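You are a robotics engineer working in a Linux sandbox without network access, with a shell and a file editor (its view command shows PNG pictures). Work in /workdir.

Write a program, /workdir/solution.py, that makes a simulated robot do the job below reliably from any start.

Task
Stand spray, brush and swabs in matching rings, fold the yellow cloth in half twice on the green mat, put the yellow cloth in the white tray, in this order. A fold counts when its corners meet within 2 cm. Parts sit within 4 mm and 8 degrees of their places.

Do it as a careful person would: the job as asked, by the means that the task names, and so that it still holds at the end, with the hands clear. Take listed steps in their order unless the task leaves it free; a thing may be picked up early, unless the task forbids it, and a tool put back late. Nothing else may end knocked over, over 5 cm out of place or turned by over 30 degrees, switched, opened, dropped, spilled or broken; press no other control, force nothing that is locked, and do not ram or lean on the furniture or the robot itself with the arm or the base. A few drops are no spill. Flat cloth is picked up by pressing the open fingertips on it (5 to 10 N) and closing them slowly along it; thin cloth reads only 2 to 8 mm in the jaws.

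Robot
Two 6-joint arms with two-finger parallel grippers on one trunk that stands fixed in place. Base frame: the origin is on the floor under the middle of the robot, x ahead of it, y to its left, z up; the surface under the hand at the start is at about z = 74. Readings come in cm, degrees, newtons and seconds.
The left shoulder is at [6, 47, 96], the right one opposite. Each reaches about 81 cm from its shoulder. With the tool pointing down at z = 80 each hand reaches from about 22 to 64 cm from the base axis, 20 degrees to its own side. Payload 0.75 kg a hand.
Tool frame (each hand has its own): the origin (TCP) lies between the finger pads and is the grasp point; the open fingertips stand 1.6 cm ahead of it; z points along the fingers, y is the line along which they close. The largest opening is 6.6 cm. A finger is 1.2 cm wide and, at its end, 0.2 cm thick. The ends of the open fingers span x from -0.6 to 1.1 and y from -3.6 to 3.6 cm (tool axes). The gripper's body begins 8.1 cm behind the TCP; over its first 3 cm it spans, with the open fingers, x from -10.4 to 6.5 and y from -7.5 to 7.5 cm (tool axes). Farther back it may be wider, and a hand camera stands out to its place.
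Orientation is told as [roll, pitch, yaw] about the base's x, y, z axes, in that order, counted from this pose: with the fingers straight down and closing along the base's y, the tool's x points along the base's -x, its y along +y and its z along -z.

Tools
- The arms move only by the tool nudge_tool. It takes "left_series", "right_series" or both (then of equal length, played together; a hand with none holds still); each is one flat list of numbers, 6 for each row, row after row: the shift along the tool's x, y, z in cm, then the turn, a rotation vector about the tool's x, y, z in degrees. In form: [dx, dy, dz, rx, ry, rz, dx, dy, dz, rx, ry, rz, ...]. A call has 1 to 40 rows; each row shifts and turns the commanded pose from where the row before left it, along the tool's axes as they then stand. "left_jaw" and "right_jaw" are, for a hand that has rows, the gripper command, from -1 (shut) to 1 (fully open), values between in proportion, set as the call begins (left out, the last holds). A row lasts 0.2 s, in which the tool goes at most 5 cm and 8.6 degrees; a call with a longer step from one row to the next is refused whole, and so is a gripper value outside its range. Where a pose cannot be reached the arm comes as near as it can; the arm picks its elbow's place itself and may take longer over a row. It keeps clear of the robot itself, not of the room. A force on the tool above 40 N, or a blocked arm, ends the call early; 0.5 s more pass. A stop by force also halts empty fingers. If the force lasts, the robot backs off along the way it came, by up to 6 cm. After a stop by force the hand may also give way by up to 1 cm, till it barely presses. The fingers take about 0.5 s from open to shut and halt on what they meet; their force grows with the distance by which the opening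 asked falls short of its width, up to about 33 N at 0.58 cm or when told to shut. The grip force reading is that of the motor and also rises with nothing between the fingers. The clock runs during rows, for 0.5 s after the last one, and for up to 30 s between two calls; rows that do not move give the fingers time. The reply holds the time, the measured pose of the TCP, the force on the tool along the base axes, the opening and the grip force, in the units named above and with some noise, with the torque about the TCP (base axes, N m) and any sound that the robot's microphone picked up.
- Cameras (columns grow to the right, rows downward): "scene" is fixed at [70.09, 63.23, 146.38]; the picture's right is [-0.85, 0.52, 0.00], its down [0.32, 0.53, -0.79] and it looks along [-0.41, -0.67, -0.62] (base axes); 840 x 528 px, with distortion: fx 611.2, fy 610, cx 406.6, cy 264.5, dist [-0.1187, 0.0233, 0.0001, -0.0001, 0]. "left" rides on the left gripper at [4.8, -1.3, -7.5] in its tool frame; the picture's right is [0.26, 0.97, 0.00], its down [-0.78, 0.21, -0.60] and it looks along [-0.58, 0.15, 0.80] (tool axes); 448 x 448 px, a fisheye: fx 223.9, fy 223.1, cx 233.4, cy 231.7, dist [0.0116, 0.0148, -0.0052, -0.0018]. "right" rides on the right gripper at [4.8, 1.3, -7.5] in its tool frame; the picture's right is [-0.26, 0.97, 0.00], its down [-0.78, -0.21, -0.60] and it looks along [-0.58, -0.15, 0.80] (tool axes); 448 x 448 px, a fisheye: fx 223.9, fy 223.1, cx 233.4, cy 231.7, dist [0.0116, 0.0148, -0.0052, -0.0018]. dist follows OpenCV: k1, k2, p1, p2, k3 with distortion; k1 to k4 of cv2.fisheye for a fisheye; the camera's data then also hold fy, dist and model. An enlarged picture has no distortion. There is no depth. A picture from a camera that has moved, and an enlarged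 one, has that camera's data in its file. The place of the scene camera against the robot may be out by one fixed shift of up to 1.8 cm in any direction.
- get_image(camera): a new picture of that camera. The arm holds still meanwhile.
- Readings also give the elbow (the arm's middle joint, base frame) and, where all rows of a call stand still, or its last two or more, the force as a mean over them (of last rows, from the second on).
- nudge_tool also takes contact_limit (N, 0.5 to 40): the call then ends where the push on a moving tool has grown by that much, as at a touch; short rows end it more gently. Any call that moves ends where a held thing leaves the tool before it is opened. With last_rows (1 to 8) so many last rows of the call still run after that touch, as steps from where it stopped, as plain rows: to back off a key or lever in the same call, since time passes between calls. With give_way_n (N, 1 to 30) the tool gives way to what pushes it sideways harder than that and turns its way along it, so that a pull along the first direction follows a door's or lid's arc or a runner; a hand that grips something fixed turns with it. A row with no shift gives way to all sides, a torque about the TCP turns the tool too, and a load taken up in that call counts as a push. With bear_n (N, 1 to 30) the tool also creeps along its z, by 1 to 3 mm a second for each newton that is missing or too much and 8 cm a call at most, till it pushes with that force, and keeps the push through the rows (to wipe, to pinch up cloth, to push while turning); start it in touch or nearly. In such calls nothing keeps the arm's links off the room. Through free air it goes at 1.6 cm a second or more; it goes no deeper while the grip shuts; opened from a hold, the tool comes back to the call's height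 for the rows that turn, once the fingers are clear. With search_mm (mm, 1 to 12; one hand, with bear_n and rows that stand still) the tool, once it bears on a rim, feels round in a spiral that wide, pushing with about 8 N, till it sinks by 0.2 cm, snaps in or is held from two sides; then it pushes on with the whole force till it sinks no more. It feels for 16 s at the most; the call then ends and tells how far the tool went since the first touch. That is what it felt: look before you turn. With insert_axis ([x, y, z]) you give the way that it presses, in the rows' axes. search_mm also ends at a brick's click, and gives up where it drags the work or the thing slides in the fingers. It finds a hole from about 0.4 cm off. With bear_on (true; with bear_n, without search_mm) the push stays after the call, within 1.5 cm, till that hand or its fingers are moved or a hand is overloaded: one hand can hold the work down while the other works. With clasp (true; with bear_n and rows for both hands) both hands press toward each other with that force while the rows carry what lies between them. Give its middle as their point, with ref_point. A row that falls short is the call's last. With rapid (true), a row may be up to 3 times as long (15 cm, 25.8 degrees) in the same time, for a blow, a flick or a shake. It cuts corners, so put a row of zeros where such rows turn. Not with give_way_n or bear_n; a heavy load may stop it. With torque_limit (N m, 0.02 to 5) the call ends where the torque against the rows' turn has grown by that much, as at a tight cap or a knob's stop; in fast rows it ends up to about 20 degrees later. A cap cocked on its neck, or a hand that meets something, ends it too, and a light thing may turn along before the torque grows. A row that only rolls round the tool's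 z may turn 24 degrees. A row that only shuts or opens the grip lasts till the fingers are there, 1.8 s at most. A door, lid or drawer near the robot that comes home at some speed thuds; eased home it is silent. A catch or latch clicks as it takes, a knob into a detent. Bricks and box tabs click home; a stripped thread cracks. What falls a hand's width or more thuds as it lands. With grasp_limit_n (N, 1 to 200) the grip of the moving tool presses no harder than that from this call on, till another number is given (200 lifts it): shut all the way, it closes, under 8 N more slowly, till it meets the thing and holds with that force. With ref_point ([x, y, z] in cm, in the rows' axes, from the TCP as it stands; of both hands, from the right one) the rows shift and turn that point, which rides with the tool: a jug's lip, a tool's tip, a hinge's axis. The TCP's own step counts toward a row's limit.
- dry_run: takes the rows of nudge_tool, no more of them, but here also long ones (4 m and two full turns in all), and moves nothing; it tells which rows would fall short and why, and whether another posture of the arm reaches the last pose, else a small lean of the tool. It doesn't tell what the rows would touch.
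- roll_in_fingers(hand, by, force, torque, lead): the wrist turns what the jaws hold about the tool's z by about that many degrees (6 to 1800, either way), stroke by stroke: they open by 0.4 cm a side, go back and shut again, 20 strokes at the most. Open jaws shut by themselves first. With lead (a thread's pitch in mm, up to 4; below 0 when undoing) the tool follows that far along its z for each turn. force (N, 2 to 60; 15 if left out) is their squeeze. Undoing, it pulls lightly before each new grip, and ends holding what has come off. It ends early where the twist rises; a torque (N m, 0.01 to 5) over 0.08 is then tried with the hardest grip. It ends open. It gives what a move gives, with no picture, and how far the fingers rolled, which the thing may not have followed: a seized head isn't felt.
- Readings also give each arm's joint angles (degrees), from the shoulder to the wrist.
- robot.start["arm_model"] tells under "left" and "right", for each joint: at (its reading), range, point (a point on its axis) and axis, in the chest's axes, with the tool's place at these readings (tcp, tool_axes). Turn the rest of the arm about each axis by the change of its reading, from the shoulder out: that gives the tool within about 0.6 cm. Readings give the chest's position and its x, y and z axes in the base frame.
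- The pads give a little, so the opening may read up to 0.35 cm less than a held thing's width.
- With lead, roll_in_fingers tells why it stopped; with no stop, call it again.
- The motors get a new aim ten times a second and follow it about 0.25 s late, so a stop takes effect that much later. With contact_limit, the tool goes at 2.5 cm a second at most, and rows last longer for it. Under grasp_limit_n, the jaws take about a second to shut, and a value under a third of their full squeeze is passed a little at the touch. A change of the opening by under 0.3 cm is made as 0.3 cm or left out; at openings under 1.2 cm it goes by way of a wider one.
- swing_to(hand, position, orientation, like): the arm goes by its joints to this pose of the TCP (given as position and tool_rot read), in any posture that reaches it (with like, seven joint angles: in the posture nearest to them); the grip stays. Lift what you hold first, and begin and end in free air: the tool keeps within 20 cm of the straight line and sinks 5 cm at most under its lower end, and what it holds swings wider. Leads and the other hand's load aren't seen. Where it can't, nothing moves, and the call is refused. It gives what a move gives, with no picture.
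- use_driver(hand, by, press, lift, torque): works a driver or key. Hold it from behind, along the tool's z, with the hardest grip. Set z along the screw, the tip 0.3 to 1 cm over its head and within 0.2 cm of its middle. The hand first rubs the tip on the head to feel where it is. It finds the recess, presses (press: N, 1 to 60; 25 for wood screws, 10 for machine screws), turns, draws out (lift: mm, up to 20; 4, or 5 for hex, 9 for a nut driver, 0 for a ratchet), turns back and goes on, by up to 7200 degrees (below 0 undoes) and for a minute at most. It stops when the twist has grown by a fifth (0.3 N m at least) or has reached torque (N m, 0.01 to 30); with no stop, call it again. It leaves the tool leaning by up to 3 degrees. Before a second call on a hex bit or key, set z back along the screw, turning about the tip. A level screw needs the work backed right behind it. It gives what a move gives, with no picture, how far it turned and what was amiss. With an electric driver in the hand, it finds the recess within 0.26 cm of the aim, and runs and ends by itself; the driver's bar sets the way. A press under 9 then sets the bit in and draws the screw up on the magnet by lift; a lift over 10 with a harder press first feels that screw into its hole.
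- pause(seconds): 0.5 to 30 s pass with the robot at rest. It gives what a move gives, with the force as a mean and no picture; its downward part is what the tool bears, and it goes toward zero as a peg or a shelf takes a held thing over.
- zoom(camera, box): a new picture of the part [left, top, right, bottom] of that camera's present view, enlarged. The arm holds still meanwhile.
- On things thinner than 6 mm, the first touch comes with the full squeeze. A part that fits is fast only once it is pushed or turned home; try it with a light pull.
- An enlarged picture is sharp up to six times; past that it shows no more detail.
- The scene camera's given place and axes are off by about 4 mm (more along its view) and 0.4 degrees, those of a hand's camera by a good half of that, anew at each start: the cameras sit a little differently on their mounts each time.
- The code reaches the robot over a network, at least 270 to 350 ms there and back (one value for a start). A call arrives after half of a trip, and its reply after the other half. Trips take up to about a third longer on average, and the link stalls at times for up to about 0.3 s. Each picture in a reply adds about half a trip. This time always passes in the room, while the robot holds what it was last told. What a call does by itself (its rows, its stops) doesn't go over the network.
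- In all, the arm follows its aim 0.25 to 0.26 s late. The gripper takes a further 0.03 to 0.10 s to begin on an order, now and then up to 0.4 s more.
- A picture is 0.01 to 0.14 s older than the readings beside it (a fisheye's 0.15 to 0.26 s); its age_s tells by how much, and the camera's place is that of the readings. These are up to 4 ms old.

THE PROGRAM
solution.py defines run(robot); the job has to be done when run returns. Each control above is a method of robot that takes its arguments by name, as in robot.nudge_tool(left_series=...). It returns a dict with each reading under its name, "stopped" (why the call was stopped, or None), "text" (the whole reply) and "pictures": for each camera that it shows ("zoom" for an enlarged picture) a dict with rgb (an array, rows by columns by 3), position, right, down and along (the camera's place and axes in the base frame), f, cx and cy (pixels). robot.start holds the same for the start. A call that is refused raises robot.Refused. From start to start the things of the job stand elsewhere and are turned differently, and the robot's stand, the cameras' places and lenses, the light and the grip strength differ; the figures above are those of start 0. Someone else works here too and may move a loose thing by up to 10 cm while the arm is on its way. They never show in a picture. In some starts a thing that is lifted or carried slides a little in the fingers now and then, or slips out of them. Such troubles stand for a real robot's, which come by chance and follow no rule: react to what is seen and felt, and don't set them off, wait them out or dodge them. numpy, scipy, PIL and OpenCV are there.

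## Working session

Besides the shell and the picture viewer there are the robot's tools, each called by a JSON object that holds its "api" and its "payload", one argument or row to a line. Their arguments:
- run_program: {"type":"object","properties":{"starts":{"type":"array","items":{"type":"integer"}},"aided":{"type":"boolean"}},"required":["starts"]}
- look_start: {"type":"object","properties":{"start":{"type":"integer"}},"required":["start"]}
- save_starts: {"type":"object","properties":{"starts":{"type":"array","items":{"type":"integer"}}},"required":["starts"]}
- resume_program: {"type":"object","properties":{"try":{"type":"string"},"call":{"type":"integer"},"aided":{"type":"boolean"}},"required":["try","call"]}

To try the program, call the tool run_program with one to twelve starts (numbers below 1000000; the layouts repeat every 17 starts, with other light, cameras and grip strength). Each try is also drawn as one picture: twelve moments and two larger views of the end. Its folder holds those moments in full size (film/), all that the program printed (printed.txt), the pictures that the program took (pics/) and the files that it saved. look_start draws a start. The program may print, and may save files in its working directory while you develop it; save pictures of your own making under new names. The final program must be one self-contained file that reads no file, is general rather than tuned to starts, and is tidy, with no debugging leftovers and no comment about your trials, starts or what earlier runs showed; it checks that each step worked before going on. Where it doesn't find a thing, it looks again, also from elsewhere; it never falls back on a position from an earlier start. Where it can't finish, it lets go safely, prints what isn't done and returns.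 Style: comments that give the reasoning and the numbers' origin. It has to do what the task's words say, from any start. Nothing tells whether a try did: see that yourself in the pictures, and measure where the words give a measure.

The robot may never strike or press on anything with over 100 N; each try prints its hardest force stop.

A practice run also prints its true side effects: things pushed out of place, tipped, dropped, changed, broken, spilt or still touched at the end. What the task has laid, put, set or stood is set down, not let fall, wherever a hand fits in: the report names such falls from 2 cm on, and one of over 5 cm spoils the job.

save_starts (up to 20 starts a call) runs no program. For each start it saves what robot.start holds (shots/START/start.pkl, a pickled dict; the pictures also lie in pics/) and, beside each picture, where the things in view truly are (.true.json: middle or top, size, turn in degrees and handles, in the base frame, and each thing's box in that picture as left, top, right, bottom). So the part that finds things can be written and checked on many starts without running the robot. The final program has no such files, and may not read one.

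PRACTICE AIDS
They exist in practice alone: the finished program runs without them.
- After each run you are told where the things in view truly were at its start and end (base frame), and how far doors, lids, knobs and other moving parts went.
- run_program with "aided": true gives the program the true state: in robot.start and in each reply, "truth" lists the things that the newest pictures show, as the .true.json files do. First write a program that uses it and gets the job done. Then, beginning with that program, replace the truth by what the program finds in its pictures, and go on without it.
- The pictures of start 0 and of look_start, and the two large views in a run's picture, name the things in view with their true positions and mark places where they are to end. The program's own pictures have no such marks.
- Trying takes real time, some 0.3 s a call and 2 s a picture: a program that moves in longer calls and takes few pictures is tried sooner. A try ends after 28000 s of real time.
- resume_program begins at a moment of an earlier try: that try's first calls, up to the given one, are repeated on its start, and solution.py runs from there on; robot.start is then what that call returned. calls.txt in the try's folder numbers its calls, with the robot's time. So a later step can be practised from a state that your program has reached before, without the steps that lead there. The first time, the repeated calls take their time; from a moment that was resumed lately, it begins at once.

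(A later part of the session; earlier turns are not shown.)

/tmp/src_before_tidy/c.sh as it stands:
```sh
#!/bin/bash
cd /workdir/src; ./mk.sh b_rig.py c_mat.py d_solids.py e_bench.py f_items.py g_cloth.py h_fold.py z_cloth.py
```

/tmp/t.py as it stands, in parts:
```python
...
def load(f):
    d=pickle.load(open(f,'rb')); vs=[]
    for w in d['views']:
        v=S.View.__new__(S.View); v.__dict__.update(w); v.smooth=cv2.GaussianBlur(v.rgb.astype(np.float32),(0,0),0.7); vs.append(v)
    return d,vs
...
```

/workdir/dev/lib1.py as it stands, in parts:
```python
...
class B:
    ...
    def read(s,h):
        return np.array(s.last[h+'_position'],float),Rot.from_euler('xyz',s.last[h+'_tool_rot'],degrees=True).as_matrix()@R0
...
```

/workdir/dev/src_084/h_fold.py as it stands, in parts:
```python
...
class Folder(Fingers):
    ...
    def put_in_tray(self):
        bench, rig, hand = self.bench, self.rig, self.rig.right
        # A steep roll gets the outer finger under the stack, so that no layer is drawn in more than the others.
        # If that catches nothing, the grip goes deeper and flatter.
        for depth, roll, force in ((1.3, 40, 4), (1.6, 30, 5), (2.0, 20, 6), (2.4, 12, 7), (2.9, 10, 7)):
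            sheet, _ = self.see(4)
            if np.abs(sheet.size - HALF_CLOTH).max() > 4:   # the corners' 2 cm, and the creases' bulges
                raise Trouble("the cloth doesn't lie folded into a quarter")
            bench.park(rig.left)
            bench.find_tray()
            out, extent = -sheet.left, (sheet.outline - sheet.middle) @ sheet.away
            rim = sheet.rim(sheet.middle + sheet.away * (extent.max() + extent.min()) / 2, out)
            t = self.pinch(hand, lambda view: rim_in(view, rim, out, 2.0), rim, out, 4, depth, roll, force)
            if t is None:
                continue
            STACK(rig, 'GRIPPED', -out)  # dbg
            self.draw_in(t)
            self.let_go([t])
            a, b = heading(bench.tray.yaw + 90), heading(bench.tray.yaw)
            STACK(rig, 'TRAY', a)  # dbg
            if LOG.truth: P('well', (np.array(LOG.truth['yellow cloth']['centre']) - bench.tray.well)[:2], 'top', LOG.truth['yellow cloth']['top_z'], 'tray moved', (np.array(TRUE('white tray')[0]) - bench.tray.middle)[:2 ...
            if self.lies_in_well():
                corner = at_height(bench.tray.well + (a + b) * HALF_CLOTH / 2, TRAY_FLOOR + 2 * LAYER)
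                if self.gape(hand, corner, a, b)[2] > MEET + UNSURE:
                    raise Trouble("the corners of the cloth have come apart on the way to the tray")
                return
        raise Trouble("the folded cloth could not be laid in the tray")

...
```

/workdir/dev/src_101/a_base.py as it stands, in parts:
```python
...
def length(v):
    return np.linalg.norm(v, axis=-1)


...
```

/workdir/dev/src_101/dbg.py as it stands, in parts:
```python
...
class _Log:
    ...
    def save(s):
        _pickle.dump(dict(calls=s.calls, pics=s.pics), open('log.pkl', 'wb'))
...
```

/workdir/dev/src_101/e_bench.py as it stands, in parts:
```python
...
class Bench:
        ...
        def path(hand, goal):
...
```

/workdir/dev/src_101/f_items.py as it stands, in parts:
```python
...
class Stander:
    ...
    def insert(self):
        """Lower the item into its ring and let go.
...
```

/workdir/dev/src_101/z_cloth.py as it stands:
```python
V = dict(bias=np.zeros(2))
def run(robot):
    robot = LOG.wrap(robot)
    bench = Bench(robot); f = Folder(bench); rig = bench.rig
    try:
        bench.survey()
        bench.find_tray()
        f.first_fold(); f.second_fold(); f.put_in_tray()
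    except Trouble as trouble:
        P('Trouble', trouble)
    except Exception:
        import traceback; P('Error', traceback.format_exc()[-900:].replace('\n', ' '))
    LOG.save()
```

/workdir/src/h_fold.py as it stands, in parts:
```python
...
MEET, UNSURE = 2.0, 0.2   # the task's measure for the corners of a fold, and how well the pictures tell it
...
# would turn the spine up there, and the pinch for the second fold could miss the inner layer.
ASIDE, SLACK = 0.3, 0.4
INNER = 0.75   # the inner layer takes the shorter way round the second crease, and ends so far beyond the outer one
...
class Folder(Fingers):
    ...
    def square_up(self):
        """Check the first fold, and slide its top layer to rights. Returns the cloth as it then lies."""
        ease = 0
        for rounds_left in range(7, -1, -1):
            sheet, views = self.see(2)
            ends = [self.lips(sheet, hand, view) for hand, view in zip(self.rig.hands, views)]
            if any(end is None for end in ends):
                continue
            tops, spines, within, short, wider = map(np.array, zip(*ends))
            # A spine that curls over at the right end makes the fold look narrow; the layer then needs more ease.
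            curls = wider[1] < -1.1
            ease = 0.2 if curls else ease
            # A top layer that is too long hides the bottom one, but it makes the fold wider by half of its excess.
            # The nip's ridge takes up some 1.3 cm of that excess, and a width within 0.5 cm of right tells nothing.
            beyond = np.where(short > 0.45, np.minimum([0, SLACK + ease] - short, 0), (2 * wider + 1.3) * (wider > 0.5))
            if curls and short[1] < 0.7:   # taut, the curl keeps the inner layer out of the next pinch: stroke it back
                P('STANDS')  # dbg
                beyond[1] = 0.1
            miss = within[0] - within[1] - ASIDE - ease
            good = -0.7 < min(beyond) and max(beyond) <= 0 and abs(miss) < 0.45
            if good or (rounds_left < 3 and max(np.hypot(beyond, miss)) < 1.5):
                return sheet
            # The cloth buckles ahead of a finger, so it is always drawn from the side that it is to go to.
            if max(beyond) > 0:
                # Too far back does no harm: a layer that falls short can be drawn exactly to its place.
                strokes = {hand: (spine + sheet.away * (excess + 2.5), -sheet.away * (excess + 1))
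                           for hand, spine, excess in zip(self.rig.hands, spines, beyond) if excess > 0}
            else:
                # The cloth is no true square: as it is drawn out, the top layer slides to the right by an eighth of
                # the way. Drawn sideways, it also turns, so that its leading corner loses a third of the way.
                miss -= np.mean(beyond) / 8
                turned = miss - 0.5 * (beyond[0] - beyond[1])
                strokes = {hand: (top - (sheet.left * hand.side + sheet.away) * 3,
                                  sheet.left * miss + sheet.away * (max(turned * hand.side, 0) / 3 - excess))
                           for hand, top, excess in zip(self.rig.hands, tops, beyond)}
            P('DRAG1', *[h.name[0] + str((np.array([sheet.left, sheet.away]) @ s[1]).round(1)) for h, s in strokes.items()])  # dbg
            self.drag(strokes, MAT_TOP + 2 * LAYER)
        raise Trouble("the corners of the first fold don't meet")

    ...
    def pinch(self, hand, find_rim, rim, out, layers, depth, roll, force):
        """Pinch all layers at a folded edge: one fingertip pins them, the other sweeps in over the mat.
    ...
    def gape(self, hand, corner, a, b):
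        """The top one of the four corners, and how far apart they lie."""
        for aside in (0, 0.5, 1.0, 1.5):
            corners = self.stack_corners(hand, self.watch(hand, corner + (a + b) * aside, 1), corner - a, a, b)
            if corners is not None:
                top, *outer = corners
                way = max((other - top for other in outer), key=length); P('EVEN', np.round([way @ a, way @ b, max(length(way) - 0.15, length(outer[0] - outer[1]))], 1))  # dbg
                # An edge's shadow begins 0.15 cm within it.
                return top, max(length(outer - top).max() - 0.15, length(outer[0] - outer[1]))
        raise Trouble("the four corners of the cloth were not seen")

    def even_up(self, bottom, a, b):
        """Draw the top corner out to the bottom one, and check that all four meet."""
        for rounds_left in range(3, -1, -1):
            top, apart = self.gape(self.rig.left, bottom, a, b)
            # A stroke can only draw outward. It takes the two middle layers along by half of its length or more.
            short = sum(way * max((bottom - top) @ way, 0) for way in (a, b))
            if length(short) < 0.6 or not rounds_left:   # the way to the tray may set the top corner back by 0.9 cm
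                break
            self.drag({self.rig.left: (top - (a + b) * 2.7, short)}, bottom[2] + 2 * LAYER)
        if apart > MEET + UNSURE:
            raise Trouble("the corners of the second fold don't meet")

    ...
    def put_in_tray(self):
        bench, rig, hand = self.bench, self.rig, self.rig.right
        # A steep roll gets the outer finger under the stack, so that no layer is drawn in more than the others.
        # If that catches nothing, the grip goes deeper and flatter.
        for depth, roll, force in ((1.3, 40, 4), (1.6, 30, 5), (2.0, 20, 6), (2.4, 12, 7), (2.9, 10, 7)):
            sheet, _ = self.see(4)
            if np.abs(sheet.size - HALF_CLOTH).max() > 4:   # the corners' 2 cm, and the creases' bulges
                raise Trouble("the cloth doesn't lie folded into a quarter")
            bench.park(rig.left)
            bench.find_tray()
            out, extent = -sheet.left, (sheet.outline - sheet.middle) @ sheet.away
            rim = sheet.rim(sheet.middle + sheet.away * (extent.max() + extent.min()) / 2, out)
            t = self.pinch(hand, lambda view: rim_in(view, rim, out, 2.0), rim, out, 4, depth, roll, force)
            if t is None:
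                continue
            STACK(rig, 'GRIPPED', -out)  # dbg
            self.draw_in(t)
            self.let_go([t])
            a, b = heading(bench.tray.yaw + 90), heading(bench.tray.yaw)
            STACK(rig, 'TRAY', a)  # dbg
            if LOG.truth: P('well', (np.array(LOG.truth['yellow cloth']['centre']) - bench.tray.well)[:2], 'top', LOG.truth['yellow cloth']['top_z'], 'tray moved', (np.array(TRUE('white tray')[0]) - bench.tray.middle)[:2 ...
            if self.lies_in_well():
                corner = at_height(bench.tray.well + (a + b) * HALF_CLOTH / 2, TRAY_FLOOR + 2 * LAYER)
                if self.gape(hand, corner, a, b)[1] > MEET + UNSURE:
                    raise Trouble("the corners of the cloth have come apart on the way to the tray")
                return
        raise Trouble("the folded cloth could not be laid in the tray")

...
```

View /tmp/z.png

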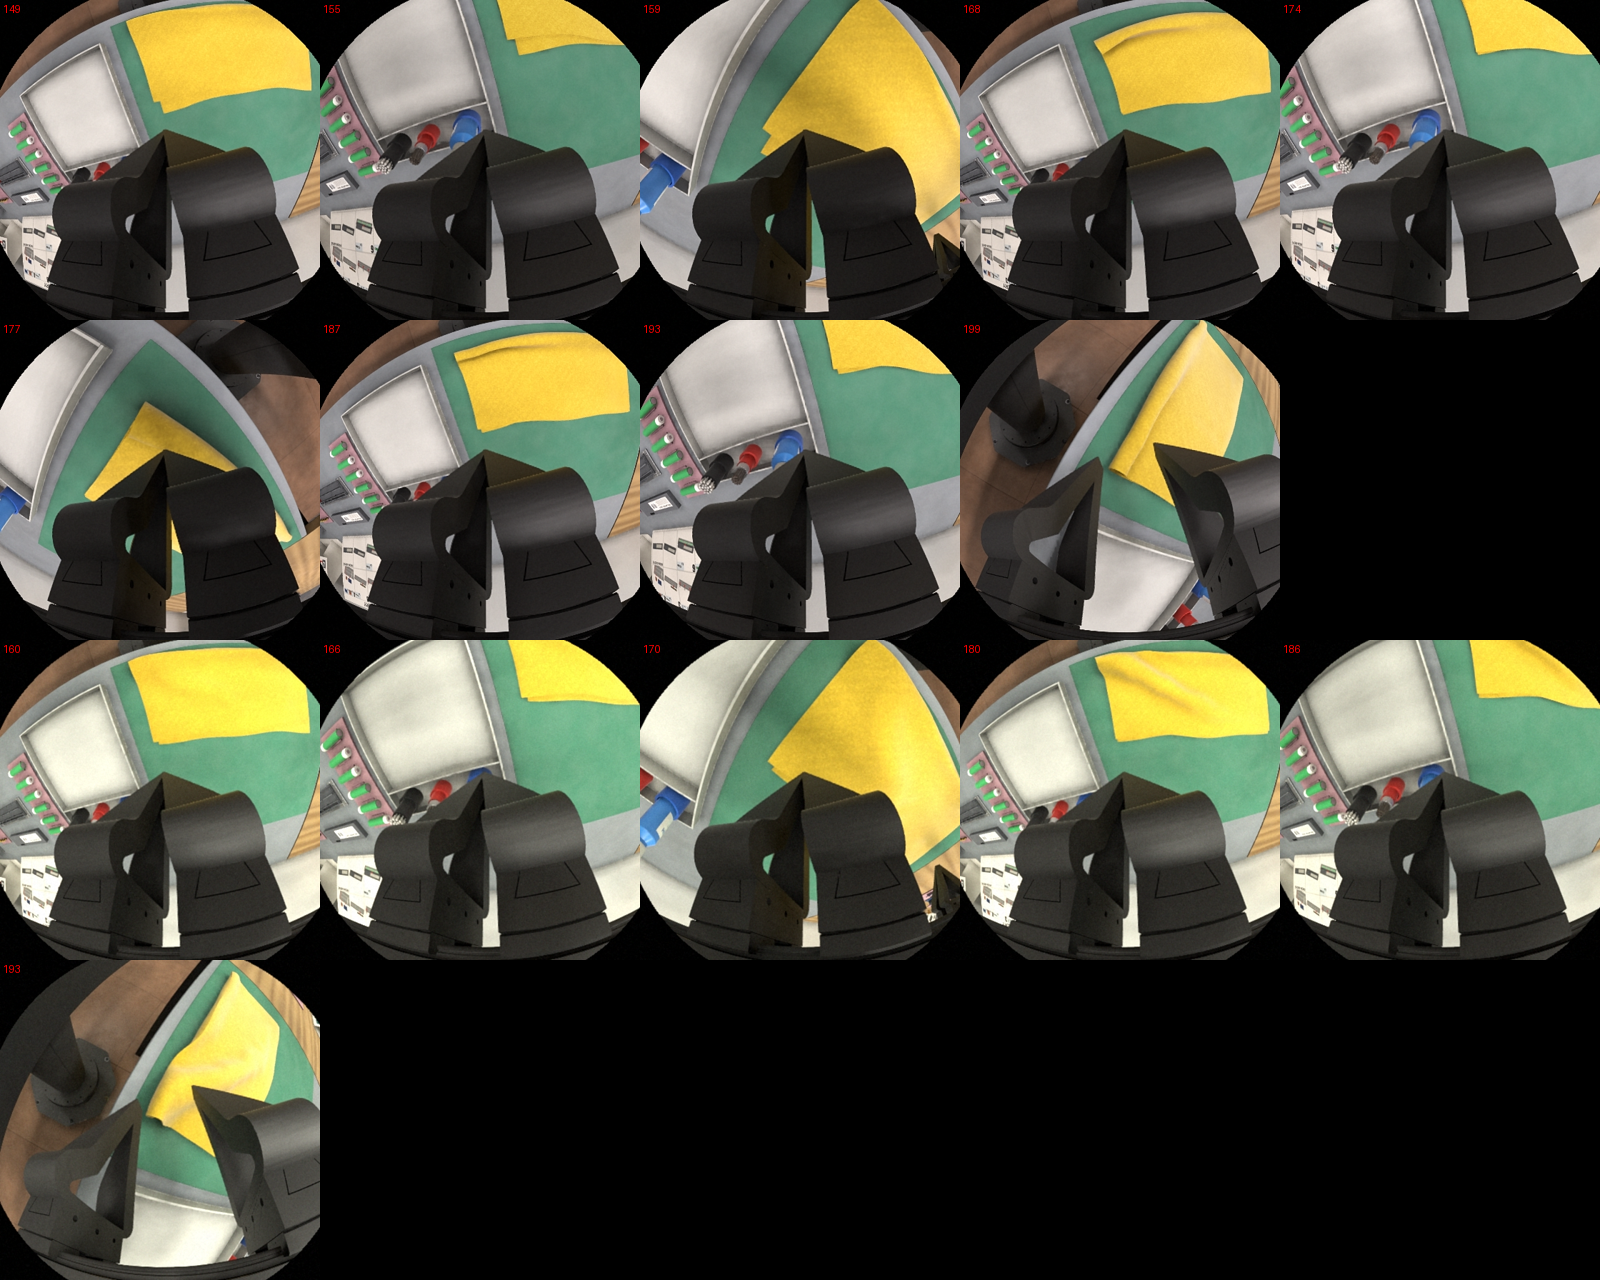

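```bash
cd /workdir; for r in 059 060 061; do d=$(ls -d runs/${r}_*|head -1); echo == $d; grep -n -i "undo\|unswing\|swing_back" $d/solution.py | head -5; grep -v "locate\|touch\|dragged\|stroke\|mat \|tray\|survey" $d/out.txt | cut -c1-150 | head -40; done; d=$(ls -d runs/061_*|head -1); grep -n -i "def second_fold" -A95 $d/solution.py | cut -c1-160 | tail -75
```

```text
== runs/059_start1383
1821:            if V.get('undo') and tries_left == 5: done = False  # dbg
1829:            STACK(rig, 'UNDONE', a)  # dbg
#12 t=112 SEE 2 [17.21 32.95] [38.16  5.55] 2.0
#18 t=123   rim [-0.35  0.04]
#30 t=142 PINCHED -24 0.27 d 3.2
#31 t=142 SHEAR (2.9, 2, 30, 5) [ 0.  -0.1] [0. 0.] [0.4 0.7]
#35 t=154 TOP a [ 0.2 -0.9 -1.9] b [-0.1  0.6  0.3] z [0.9 0.8] max 2.2 c0 [45.7 22.1 74.3]
#35 t=154   top [-2.4  0.5  0.   0. ]
#38 t=157 TOP a [ 0.2  0.1 -1. ] b [-0.1  0.  -0.1] z [0.8 0.7] max 1.3 c0 [45.7 22.1 74.3]
#38 t=157   top [-1.4 -0.   0.1  0. ]
#38 t=157 APART 1.3
#46 t=169 TOP a [ 0.2  0.2 -0.9] b [-0.1  0.  -0.1] z [0.4 0.5] max 1.1 c0 [45.7 22.1 74.3]
#46 t=169 EVEN [ 1.3 -0.1  1.2]
== runs/060_start1383
1821:            if V.get('undo') and tries_left == 5: done = False  # dbg
1829:            STACK(rig, 'UNDONE', a)  # dbg
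1973:V = dict(undo=True, bias=np.zeros(2), p2=((1.8, 2, 35, 4), (2.9, 2, 30, 5))[VAR % 2])
#12 t=113 SEE 2 [17.22 32.95] [38.12  5.65] 2.0
#18 t=123   rim [-0.35  0.09]
#30 t=141 PINCHED -24 0.34 d 3.2
#31 t=141 SHEAR (2.9, 2, 30, 5) [0. 0.] [0. 0.] [0.4 0.7]
#35 t=153 TOP a [ 0.2 -1.6 -2.4] b [0.  0.6 0.4] z [1.9 1.6] max 3.0 c0 [45.7 22.1 74.3]
#35 t=153   top [-3.1  0.5  0.   0. ]
#38 t=156 TOP a [ 0.2 -0.2 -1. ] b [0.  0.3 0.1] z [2.1 1.8] max 2.1 c0 [45.7 22.1 74.3]
#38 t=156   top [-1.7  0.2  0.   0. ]
#41 t=159 TOP a [ 0.2  0.4 -0.3] b [ 0.   0.2 -0.1] z [2.4 2.1] max 2.4 c0 [45.7 22.1 74.3]
#41 t=159   top [-1.   0.1  0.   0. ]
#41 t=159 APART 0.9
#47 t=176 UNDONE a [ -0.3 -31.8 -29.7] b [-0.  -2.5 -3.3] z [0. 0.] max 31.9 c0 [45.9 21.1 74.3]
#51 t=181 SEE 2 [17.26 32.81] [37.47  5.1 ] -2.6
#55 t=185   lips left [-0.3  0. ] [-0.   0.2  0.2 -0. ]
#59 t=189   lips right [-2.1  1. ] [ 0.1 -0.   0.4  0.5]
#65 t=199   rim [-0.45  0.07]
#75 t=215 PINCHED -28 0.32 d 3.2
#76 t=215 SHEAR (2.9, 2, 30, 5) [0. 0.] [-0.  -0.1] [-2.1  1. ]
#80 t=227 TOP a [-0.3 -0.4 -2.5] b [-0.1  0.5 -0.5] z [0.6 0.5] max 2.6 c0 [45.9 21.1 74.3]
#80 t=227   top [-2.7 -0.5 -0.   1. ]
#83 t=230 TOP a [-0.3  0.5 -1.5] b [-0.1  0.7 -0.4] z [0.8 0.6] max 2.3 c0 [45.9 21.1 74.3]
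#83 t=230   top [-1.8 -0.5  0.4  1.2]
#83 t=230 APART 2.3
#89 t=247 UNDONE a [ -0.3 -30.1 -27.2] b [-0.2 -2.4 -3.6] z [0. 0.] max 30.2 c0 [45.9 18.1 74.3]
#93 t=251 SEE 2 [17.43 31.67] [36.22  3.6 ] -6.3
#97 t=255   lips left [-0.3 -0.2] [0.1 0.1 0.2 0. ]
#101 t=260   lips right [-2.9  1.3] [ 0.2 -0.1  0.4  0.9]
#107 t=269   rim [0.01 0.1 ]
#112 t=279    text: stopped in row 2 (right hand): the force on the tool passed its limit at 44 N (the readings are from after the stop); the commande
#118 t=286 PINCHED -32 0.22 d 2.9
#119 t=286 SHEAR (2.9, 2, 30, 5) [0. 0.] [0. 0.] [-2.9  1.3]
#123 t=297 TOP a [-0.3  0.  -2.8] b [-0.2 -0.6 -1.2] z [2.3 0.6] max 3.4 c0 [45.9 18.1 74.3]
#123 t=297   top [-3.  -1.1  0.1  0. ]
#126 t=300 TOP a [-0.3  1.  -1.8] b [-0.2  0.4 -0.4] z [2.1 0.5] max 3.3 c0 [45.9 18.1 74.3]
#126 t=300   top [-1.9 -0.4  0.8  0.9]
#126 t=300 APART 2.7
#132 t=317 UNDONE a [ -0.3 -29.3 -28. ] b [-0.3 -2.8 -3.7] z [1.4 0. ] max 29.5 c0 [45.2 14.5 74.3]
#136 t=322 SEE 2 [18.35 31.28] [34.72  1.2 ] -9.2
#140 t=326   lips left [-0.3 -0.2] [ 0.1 -0.   0.1  0.2]
#143 t=330   lips right None
== runs/061_start1329
1821:            if V.get('undo') and tries_left == 5: done = False  # dbg
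1829:            STACK(rig, 'UNDONE', a)  # dbg
#6 t=170 BEFORE a [ 0.5 -0.1  0.4] b [-0.   1.8 -0.3] z [0.1 0.6] max 2.2 c0 [45.5 22.2 74.3]
#14 t=183 BEFORE a [ 0.5 -0.2  0.1] b [-0.  2.  1.] z [0.1 0.5] max 2.1 c0 [45.5 22.2 74.3]
#22 t=197 AFTER a [ 0.5 -0.3 -0.4] b [0.1 2.4 2.1] z [0.  0.2] max 2.4 c0 [45.5 22.2 74.3]
1813-            grip = level(t.spot)
1814-            # The swing stops 3 degrees early: cloth can be drawn on to its place, but not pushed back.
1815-            axes = self.swing(t, grip, hinge, a, b, t.rolled(0, 1), 3)
1816-            apart = self.steer(t, axes, whole, bottom, a, b)
1817-            P('APART', round(apart, 1))  # dbg
1818-            # If the pinch has taken more of one layer than of the other, no steering brings their corners
1819-            # together. The half is then turned back by the mirror image of the swing, for a new pinch.
1820-            done = apart < MEET - 0.3 or tries_left < 2 or not t.holds
1821-            if V.get('undo') and tries_left == 5: done = False  # dbg
1822-            if not done:
1823-                self.swing(t, grip + a * 2 * ((hinge - grip) @ a), hinge, -a, b, axes, -2)
1824-            self.shift([t], UP * (MAT_TOP + 1.8 - t.point[2]), 0.5)
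1825-            self.let_go([t])
1826-            if done:
1827-                self.bench.travel({rig.right: self.bench.parked(rig.right)}, step=4.0)
1828-                return self.even_up(rig.left, bottom, a, b)
1829-            STACK(rig, 'UNDONE', a)  # dbg
1830-        raise Trouble("the cloth could not be gripped for the second fold")
1831-
1832-    def swing(self, t, grip, hinge, a, b, upright, last):
1833-        """Turn a gripped corner over, and swing it round a hinge toward a, till the crease is at the last angle.
1834-
1835-        `upright` are the hand's axes once the corner is turned over. Returns its axes at the end.
1836-        """
1837-        sense, start = np.cross(b, a), (t.point, t.hand.pose[1])
1838-        high = MAT_TOP + 2.3   # the tips keep the pinched corner over the cloth
1839-
1840-        def image(angle):
1841-            """The grip mirrored in a crease at an angle to the middle line, with slack at first and a pull at last."""
1842-            normal = turn(-sense * angle) @ a
1843-            return grip + normal * (2 * (hinge - grip) @ normal + np.interp(angle, [0, 45], [0.8, -1.0]))
1844-
1845-        def over(t, x):
1846-            point, axes = blend(start, (image(45) + UP * high, upright), (1 - np.cos(np.pi * x)) / 2)
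1847-            return point + UP * 6 * np.sin(np.pi * x), axes
1848-
1849-        def swung(t, angle):
1850-            height = high + (SWING_END - high) * smooth_step((20 - angle) / 14)
1851-            return image(angle) + UP * height, turn(sense * (90 - 2 * angle)) @ upright
1852-
1853-        self.follow([t], over, np.linspace(0.05, 1, 20))
1854-        self.follow([t], swung, np.linspace(43, last, 20))
1855-        return swung(t, last)[1]
1856-
1857-    def steer(self, t, axes, whole, bottom, a, b):
1858-        """Draw the held half on, watched by the left camera. Returns how far apart the four corners then lie."""
1859-        for steps_left in range(6, -1, -1):
1860-            corners = self.stack_corners(self.rig.left, whole, bottom - a, a, b)
1861-            if corners is None:
1862-                return np.inf
1863-            top, leftmost, farthest = corners
1864-            # Where the inner layer peeps out beyond the bottom one, the two top corners share the miss.
1865-            skew = (farthest - top) @ b if (farthest - bottom) @ b > 0.25 else 0
1866-            short, beyond = (bottom - top) @ a - SHORT + skew / 2, (top - bottom) @ b + skew / 2
1867-            if (leftmost - bottom) @ a > 0.25:
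1868-                short = min(short, 0.5 - (leftmost - bottom) @ a)
1869-            P('  top', np.round([(top - bottom) @ a, (top - bottom) @ b, (leftmost - bottom) @ a, skew], 1))  # dbg
1870-            if (short < 0.5 and abs(beyond) < 0.5) or not steps_left:
1871-                return spread([*corners, bottom])
1872-            # The corner goes up to 1.6 times as far as the hand, and cloth can be drawn on but not pushed back.
1873-            # The top half pivots at the crease's far end: what the corner lies too far away, a turn takes back.
1874-            axes = turn(-UP * np.degrees(0.6 * beyond / HALF_CLOTH)) @ axes
1875-            goal = at_height(t.point + 0.6 * (a * max(short, 0) - (a + b) * beyond), SWING_END)
1876-            self.rig.move({t.hand: [t.within_reach(goal, axes)]}, step=0.5, hold=1)
1877-
1878-    def stack_corners(self, hand, whole, guess, a, b):
1879-        """Of the twice folded cloth's corners, the top one and those farthest out along a and b; or None."""
1880-        close = self.rig.enlarge(hand, whole, [guess], 6.5)
1881-        top = top_corner(close, guess, a, b)
1882-        LOG.keep('top', close, bottom=guess + a); LOG.image(close.rgb, 'top'); STACK(self.rig, 'TOP', a)  # dbg
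1883-        outer = [None] if top is None else [outermost(close, top + way * 1.5, way + (a + b), 4.0) for way in (a, b)]
1884-        return None if any(corner is None for corner in outer) else (top, *outer)
1885-
1886-    def even_up(self, hand, corner, a, b):
1887-        """Check that the four corners meet, and draw the top one out if it falls short of the others."""
```

```bash
cd /workdir; python3 - <<'E'
import glob,re,numpy as np
np.set_printoptions(precision=1,suppress=True,linewidth=200)
rows=[]
for d in sorted(glob.glob('runs/0[89]*/out.txt')):
    n=int(d[5:8])
    if n<84 or n>95: continue
    L=open(d).read().split('\n')
    seq=[];cur={}
    for l in L:
        v=[np.array(x.split(),float) for x in re.findall(r'\[([^\]]*)\]',l)] if ('lips' in l or 'DRAG1' in l) and 'None' not in l else None
        if v and 'lips left' in l: cur={'L':v}
        elif v and 'lips right' in l and 'L' in cur: cur['R']=v; seq.append(cur)
        elif v and 'DRAG1' in l and seq: seq[-1]['D']=l.split('DRAG1')[1]; seq[-1]['Dv']=v
    tops=[l for l in L if ' TOP a' in l or ' TRAY a' in l]
    mx=re.search(r'max ([\d.]+)',tops[-1])[1] if tops else '-'
    if not seq or not np.abs(seq[0]['R'][0]).any(): continue
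    curl=[s['R'][1][2]<-2.2 for s in seq]
    if len(seq)>1 and len(seq[0].get('Dv',[]))==2:
        rows.append([n,*seq[0]['L'][0],*seq[0]['R'][0],*seq[0]['Dv'][0],*seq[0]['Dv'][1],*seq[1]['L'][0],*seq[1]['R'][0],seq[1]['R'][1][2]])
    if any(curl):
        print(n,d.split('start')[1].split('/')[0],'max',mx)
        for s in seq: print('    L',s['L'][0],'R',s['R'][0],'w',s['L'][1][2],s['R'][1][2],s.get('D',''))
R=np.array(rows); np.save('/tmp/S.npy',R); print(len(R))
E
```

```text
84 100124 max 1.8
    L [-1.6 -2.5] R [-1.4 -4.1] w 1.9 2.4  l[1.5 2.8] r[1.5 3.7]
    L [-0.2 -0.2] R [0.2 0. ] w -0.4 -0.8  l[0.9 0.3] r[0.9 0. ]
    L [ 0.7 -0.5] R [0.9 0.6] w -0.5 -2.5  r[ 0.  -1.1]
    L [ 0.3 -0.5] R [ 0.4 -0.4] w -0.8 -3.1 
86 100144 max 0.7
    L [-2.   0.9] R [-2.  -2.5] w -0.8 1.1  l[2.3 0.4] r[2.3 2.1]
    L [0.5 0.8] R [ 0.5 -0.3] w -0.2 -5.5  r[-0.  -1.1]
    L [0.1 0.7] R [ 0.3 -0.4] w -0.3 -5.2  r[-0.  -1.1]
    L [-0.2  0.8] R [-0.  -0.6] w -0.2 -5.6 
86 100145 max 0.5
    L [-0.9 -5.4] R [-0.8 -5.4] w 3.3 4.9  l[0.3 5.3] r[0.3 4.9]
    L [-1.  0.] R [-0.5 -0.5] w -0.7 -0.6  l[1.2 0.4] r[1.2 0. ]
    L [-0.1 -0. ] R [0.2 0. ] w -0.6 -2.1  r[ 0.  -1.1]
    L [-0.3 -0. ] R [-0.1 -0.4] w -0.5 -3.0 
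89 100159 max 0.9
    L [-1.4 -2.7] R [-1.2 -4. ] w 1.9 2.6  l[1.6 2.7] r[1.6 3.6]
    L [ 0.3 -0.8] R [ 0.5 -0.5] w -0.7 -3.7  r[-0.  -1.1]
    L [ 0.3 -0.8] R [ 0.4 -0.4] w -0.2 -2.9  r[ 0.  -1.1]
    L [-0.4 -1.1] R [-0.4 -1.3] w -0.5 -2.7  l[0.8 1.2] r[0.8 1.1]
    L [ 0.2 -0.4] R [ 0.4 -0.2] w -0.3 -2.7 
89 100161 max 1.1
    L [-1.  -2.6] R [-0.9 -2.7] w 1.5 2.2  l[1.2 3. ] r[1.2 2.3]
    L [ 0.  -0.1] R [ 0.2 -0.1] w -0.5 -5.5  r[-0.  -1.1]
    L [-0.6 -0.1] R [-0.5 -1.3] w -0.7 -0.5  l[1.1 0.2] r[1.1 1. ]
    L [ 0.4 -0.6] R [0.6 0.3] w -0.7 -1.3 
89 100162 max 3.7
    L [-2.  -2.6] R [-1.9 -5.3] w 1.7 4.5  l[2.  2.7] r[2.  4.9]
    L [ 0.1 -0.7] R [ 0.3 -0.4] w -0.4 -2.6  r[ 0.  -1.1]
    L [-0.4 -0.8] R [-0.3 -1.5] w -0.4 -1.8  l[0.7 0.9] r[0.7 1.1]
    L [ 0.4 -0.6] R [ 0.4 -0.2] w -0.6 -2.7 
89 100165 max 2.1
    L [-2.2  0.1] R [-2.2 -2.7] w -3.8 1.0  l[ 0.4 -0. ] r[0.4 2.4]
    L [-1.5 -0. ] R [-1.5 -0.5] w -3.5 -0.6  l[1.9 0.6] r[1.9 0.1]
    L [0.2 0.3] R [ 0.4 -0.1] w -3.0 -3.8  r[ 0.  -1.1]
    L [-0.2  0.2] R [-0.1 -0.3] w -4.1 -2.8 
89 100166 max 1.0
    L [-0.8 -2.7] R [-0.8 -2.5] w 2.3 1.8  l[1.  2.9] r[1.  2.2]
    L [-0.2 -0.2] R [0.1 0. ] w 0.2 -5.4  r[ 0.  -1.1]
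    L [-0.8 -0.3] R [-0.6 -1.3] w -0.3 -0.2  l[1.2 0.2] r[1.2 0.9]
    L [ 0.4 -0.9] R [0.5 0.1] w 0.0 -5.8  l[0.1 0.9] r[ 0.1 -0. ]
    L [ 0.1 -0.4] R [0.4 0.2] w -0.0 -6.0 
89 100167 max 2.8
    L [-1.3 -2.6] R [-1.3 -4.1] w 1.2 2.4  l[1.5 2.7] r[1.5 3.7]
    L [ 0.3 -0.8] R [ 0.3 -0.5] w -0.6 -2.8  r[-0.  -1.1]
    L [-0.4 -0.8] R [-0.4 -1.9] w -0.6 -1.2  l[0.8 0.9] r[0.8 1.5]
    L [ 0.4 -0.5] R [ 0.6 -0.4] w -0.5 -3.0 
92 100191 max 0.7
    L [-0.7 -3. ] R [-0.7 -2.5] w 1.7 2.2  l[0.7 3.2] r[0.7 2.1]
    L [-0.3 -0.3] R [-0.2 -0.2] w -0.4 -1.4  r[-0.  -1.1]
    L [-0.8 -0.4] R [-0.8 -1.4] w -0.7 0.0  l[1.3 0.3] r[1.3 1.1]
    L [ 0.5 -1.1] R [0.6 0.3] w -0.4 -5.6  l[-0.2  1.1] r[-0.2  0. ]
    L [ 0.1 -0.3] R [0.4 0.3] w -0.4 -5.3 
92 100192 max 2.4
    L [-0.8 -2.5] R [-0.8 -2.7] w 0.6 2.7  l[1.1 2.8] r[1.1 2.4]
    L [ 0.2 -0.4] R [ 0.4 -0.4] w -6.5 -4.2  r[-0.  -1.1]
    L [ 0.1 -0.5] R [ 0.3 -0.1] w -4.7 -2.6  r[-0.  -1.1]
    L [-0.4 -0.6] R [-0.4 -0.8] w -6.4 -2.9  l[0.9 0.9] r[0.9 0.4]
    L [ 0.6 -0.1] R [ 0.6 -0.2] w -0.4 -3.4 
93 100205 max 1.1
    L [-0.7 -2.6] R [-0.6 -2.4] w 1.2 2.0  l[0.8 2.9] r[0.8 2. ]
    L [-0.2 -0.3] R [-0.1 -0.2] w -0.8 -2.3  r[-0.  -1.1]
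    L [-0.7 -0.3] R [-0.6 -1.1] w -1.0 -0.3  l[0.6 0.1] r[0.6 0.8]
    L [-0.3 -0.6] R [ 0.1 -0.3] w -1.0 -0.5 
93 100206 max 1.4
    L [-0.7 -2.7] R [-0.7 -2.7] w 1.5 2.2  l[1.  3.1] r[1.  2.4]
    L [ 0.  -0.3] R [ 0.  -0.4] w -0.7 -3.2  r[-0.  -1.1]
    L [-0.7 -0. ] R [-0.6 -1.5] w -0.7 -1.9  l[0.6 0. ] r[0.6 1.1]
    L [-0.1 -0.3] R [ 0.1 -0.2] w -0.8 -2.5 
93 100209 max 1.6
    L [-1.  -2.7] R [-0.9 -2.7] w 1.4 2.3  l[1.2 3. ] r[1.2 2.3]
    L [-0.1 -0.2] R [ 0.2 -0.3] w -0.8 -2.9  r[ 0.  -1.1]
    L [-0.6 -0.1] R [-0.6 -1.2] w -0.9 -1.9  l[0.4 0. ] r[0.4 1. ]
    L [ 0.  -0.4] R [ 0.  -0.2] w -1.0 -2.4 
95 100214 max 0.8
    L [-1.  -2.6] R [-0.9 -2.6] w 0.8 2.4  l[1.1 3. ] r[1.1 2.1]
    L [0. 0.] R [ 0.2 -0.5] w -0.2 -5.0  r[-0.  -1.1]
    L [-0.4 -0.3] R [-0.3 -1. ] w -0.4 -5.3 
95 100215 max 1.7
    L [-0.8 -2.8] R [-0.7 -2.3] w 0.7 1.7  l[1.  3.2] r[1.  1.9]
    L [ 0.  -0.2] R [ 0.2 -0.5] w -0.7 -5.1  r[-0.  -1.1]
    L [-0.9 -0.1] R [-0.8 -2. ] w -0.8 -3.5  l[0.9 0. ] r[0.9 1.5]
    L [ 0.1 -0.7] R [ 0.2 -0.2] w -0.9 -3.6 
95 100216 max 5.0
    L [-0.8 -2.7] R [-0.8 -2.7] w 1.2 2.0  l[1.2 3.2] r[1.2 2.3]
    L [0.3 0.2] R [ 0.4 -0.4] w -0.7 -5.8  r[-0.  -1.1]
    L [-0.1 -0. ] R [-0.  -0.9] w -0.7 -5.8  r[ 0.  -1.1]
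    L [-0.4 -0. ] R [-0.3 -1.4] w -0.6 -5.1  l[0.3 0. ] r[0.3 1.2]
    L [-0.3 -0.1] R [ 0.4 -0.1] w -0.6 -5.0 
95 100222 max 1.6
    L [-0.8 -2.6] R [-0.8 -2.8] w 1.4 2.4  l[1.2 3.1] r[1.2 2.4]
    L [ 0.3 -0.2] R [ 0.6 -0.4] w -0.5 -5.5  r[ 0.  -1.1]
    L [-0.1 -0.4] R [-0.  -0.9] w -0.6 -5.6 
83
```

```bash
cd /workdir; python3 - <<'E'
import numpy as np
np.set_printoptions(precision=2,suppress=True,linewidth=200)
R=np.load('/tmp/S.npy')
n=R[:,0];L0=R[:,1:3];R0=R[:,3:5];DL=R[:,5:7];DR=R[:,7:9];L1=R[:,9:11];R1=R[:,11:13];w=R[:,13]
for k in np.unique(n): 
    m=n==k; print(int(k),m.sum(),'R0',R0[m].mean(0),'cmd',DR[m].mean(0),'R1',R1[m].mean(0),R1[m].std(0),'L1',L1[m].mean(0),L1[m].std(0),'curl',(w[m]<-2.2).sum())
ok=(R0[:,1]<-1.5)&(L0[:,1]<-1.5)&(np.abs(R1).max(1)<1.5)&(np.abs(R0[:,0])<3)
X=np.c_[np.ones(len(R)),DR[:,0],DR[:,1],DL[:,1]][ok]
for name,y in (('dRa',(R1-R0)[:,0]),('dRb',(R1-R0)[:,1]),('dLa',(L1-L0)[:,0]),('dLb',(L1-L0)[:,1])):
    c=np.linalg.lstsq(X,y[ok],rcond=None)[0]; print(name,c,(y[ok]-X@c).std().round(2))
o=np.argsort(R0[:,0])
for i in o:
    if R0[i,0]<-1.15 or R0[i,0]>-0.45 or abs(L0[i,1]-R0[i,1])>0.8: print(int(n[i]),L0[i],R0[i],'|',DL[i],DR[i],'|',L1[i],R1[i],w[i])
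E
```

```text
84 12 R0 [-0.84 -2.98] cmd [0.83 2.63] R1 [-0.08 -0.26] [0.18 0.11] L1 [-0.29 -0.2 ] [0.13 0.16] curl 0
85 12 R0 [-0.63 -2.7 ] cmd [0.56 2.36] R1 [-0.14 -0.28] [0.14 0.11] L1 [-0.42 -0.19] [0.17 0.17] curl 0
86 12 R0 [-0.83 -2.95] cmd [0.75 2.59] R1 [-0.11 -0.33] [0.23 0.09] L1 [-0.38 -0.12] [0.34 0.31] curl 1
89 12 R0 [-1.09 -3.09] cmd [1.06 2.73] R1 [-0.02 -0.29] [0.48 0.17] L1 [-0.23 -0.36] [0.45 0.28] curl 5
92 12 R0 [-0.77 -2.45] cmd [0.62 2.12] R1 [-0.2  -0.28] [0.49 0.08] L1 [-0.41 -0.25] [0.45 0.2 ] curl 1
93 11 R0 [-0.66 -2.42] cmd [0.83 2.05] R1 [ 0.   -0.24] [0.15 0.1 ] L1 [-0.23 -0.17] [0.12 0.18] curl 3
95 12 R0 [-0.83 -2.49] cmd [1.16 2.07] R1 [ 0.19 -0.28] [0.19 0.2 ] L1 [-0.03 -0.08] [0.2  0.26] curl 4
dRa [ 0.17  0.84  0.16 -0.16] 0.11
dRb [0.05 0.16 0.94 0.01] 0.12
dLa [ 0.06  0.9   0.14 -0.18] 0.11
dLb [-0.03 -0.45  0.09  0.91] 0.15
89 [-2.2  0.1] [-2.2 -2.7] | [ 0.4 -0. ] [0.4 2.4] | [-1.5 -0. ] [-1.5 -0.5] -0.6
86 [-2.   0.9] [-2.  -2.5] | [2.3 0.4] [2.3 2.1] | [0.5 0.8] [ 0.5 -0.3] -5.5
89 [-2.  -2.6] [-1.9 -5.3] | [2.  2.7] [2.  4.9] | [ 0.1 -0.7] [ 0.3 -0.4] -2.6
85 [-1.6 -2.5] [-1.5 -4. ] | [1.5 2.8] [1.5 3.6] | [-0.3 -0.6] [ 0.  -0.2] -0.6
86 [-1.6 -2.7] [-1.5 -4. ] | [1.4 2.9] [1.4 3.6] | [-0.2 -0.5] [-0.1 -0.3] -0.7
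84 [-1.4 -2.6] [-1.4 -4.1] | [1.5 2.8] [1.5 3.7] | [ 0.  -0.5] [ 0.3 -0.2] -0.6
84 [-1.6 -2.5] [-1.4 -4.1] | [1.5 2.8] [1.5 3.7] | [-0.2 -0.2] [0.2 0. ] -0.8
89 [-1.3 -2.6] [-1.3 -4.1] | [1.5 2.7] [1.5 3.7] | [ 0.3 -0.8] [ 0.3 -0.5] -2.8
95 [-1.4 -2. ] [-1.3 -2.7] | [1.6 2.5] [1.6 2.3] | [ 0.  -0.1] [0.2 0. ] -1.8
89 [-1.4 -2.7] [-1.2 -4. ] | [1.6 2.7] [1.6 3.6] | [ 0.3 -0.8] [ 0.5 -0.5] -3.7
84 [-1.4 -2.7] [-1.2 -4.1] | [1.2 2.7] [1.2 3.7] | [-0.3 -0.4] [-0.  -0.2] -0.5
92 [-0.8 -2.7] [-0.8 -1.9] | [-0.8  2.6] [-0.8  1.7] | [-1.4 -0.1] [-1.4 -0.2] -1.0
93 [-0.8 -2.4] [-0.7 -1.5] | [0.8 3. ] [0.8 1. ] | [-0.4  0.2] [-0.1 -0.3] -0.8
95 [-0.8 -2.7] [-0.7 -0.6] | [0.8 3.4] [ 0.8 -0. ] | [-0.5  0.6] [-0.2 -0.6] -1.3
92 [-0.7 -2.7] [-0.6 -1.9] | [0.6 2.9] [0.6 1.6] | [-0.4 -0.2] [-0.1 -0.3] -0.6
85 [ 0.2 -5.3] [ 0.2 -2.8] | [-0.1  5.5] [-0.1  2.6] | [-0.5  0. ] [-0.3 -0.4] -0.5
85 [ 0.4 -5.5] [ 0.4 -2.5] | [-0.1  6. ] [-0.1  2.3] | [-0.4  0. ] [-0.  -0.3] -1.4
84 [ 0.4 -5.4] [ 0.4 -2.5] | [-0.1  5.7] [-0.1  2.2] | [-0.3  0. ] [-0.1 -0.2] -1.6
86 [ 0.1 -5.5] [ 0.4 -2.3] | [-0.1  5.9] [-0.1  2. ] | [-0.7  0. ] [-0.2 -0.3] -1.3
```

```bash
cd /workdir/src; python3 - <<'E'
import sys; sys.path.insert(0,'../dev'); from ed import sub
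sub('h_fold.py','ASIDE, SLACK = 0.3, 0.4','ASIDE, SLACK = 0.25, 0.4')
sub('h_fold.py','''        ease = 0
''','''        aside = ASIDE
''')
sub('h_fold.py','''            # A spine that curls over at the right end makes the fold look narrow; the layer then needs more ease.
            curls = wider[1] < -1.1
            ease = 0.2 if curls else ease
''','')
sub('h_fold.py','''np.minimum([0, SLACK + ease] - short, 0), (2 * wider + 1.3) * (wider > 0.5))
            if curls and short[1] < 0.7:   # taut, the curl keeps the inner layer out of the next pinch: stroke it back
                P('STANDS')  # dbg
                beyond[1] = 0.1
            miss = within[0] - within[1] - ASIDE - ease
''','''np.minimum([0, SLACK] - short, 0), (2 * wider + 1.3) * (wider > 0.5))
            # A spine that curls over at the right end makes the fold look narrow, and would spoil the next pinch.
            # The layer is then stroked back to about where it was laid, and drawn anew, less far to the left.
            if wider[1] < -1.1 and rounds_left > 3:
                P('STANDS')  # dbg
                beyond[1], aside = 1.3, ASIDE + 0.15
            miss = within[0] - within[1] - aside
''')
sub('h_fold.py','''                # The cloth is no true square: as it is drawn out, the top layer slides to the right by an eighth of
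                # the way. Drawn sideways, it also turns, so that its leading corner loses a third of the way.
                miss -= np.mean(beyond) / 8
''','''                # Measured: the layer follows sideways by five sixths, and swerves toward the shorter stroke by a
                # fifth of the difference. Drawn sideways, it also turns: its leading corner loses a third of the way.
                miss = 1.2 * miss + (beyond[1] - beyond[0]) / 5
                miss += V.get('provoke', 0) * (rounds_left == 7)  # dbg
''')
sub('h_fold.py','''        """The top one of the four corners, and how far apart they lie."""''','''        """The top one of the four corners, the one that lies farthest from it, and how far apart they all lie."""''')
sub('h_fold.py','''                way = max((other - top for other in outer), key=length); P(''','''                stray = max(outer, key=lambda other: length(other - top))
                way = stray - top; P(''')
sub('h_fold.py','''                return top, max(length(outer - top).max() - 0.15, length(outer[0] - outer[1]))''','''                return top, stray, max(length(stray - top) - 0.15, length(outer[0] - outer[1]))''')
sub('h_fold.py','''            top, apart = self.gape(self.rig.left, bottom, a, b)
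            # A stroke can only draw outward. It takes the two middle layers along by half of its length or more.
            short = sum(way * max((bottom - top) @ way, 0) for way in (a, b))
''','''            top, stray, apart = self.gape(self.rig.left, bottom, a, b)
            # A stroke can only draw outward. It takes the two middle layers along by half of its length or more,
            # so the top corner goes beyond the bottom one only where it would else be too far from the inner one.
            goal = bottom if apart < MEET - 0.1 else (bottom + stray) / 2
            short = sum(way * max((goal - top) @ way, 0) for way in (a, b))
''')
sub('h_fold.py','self.gape(hand, corner, a, b)[1] >','self.gape(hand, corner, a, b)[2] >')
sub('z_cloth.py','V = dict(bias=np.zeros(2))','V = dict(bias=np.zeros(2), provoke=0.6)')
E
./c.sh; grep -n "def length" -A3 a_base.py
```

```text
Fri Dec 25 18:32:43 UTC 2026
28:def length(v):
29-    return np.linalg.norm(v, axis=-1)
30-
31-
```

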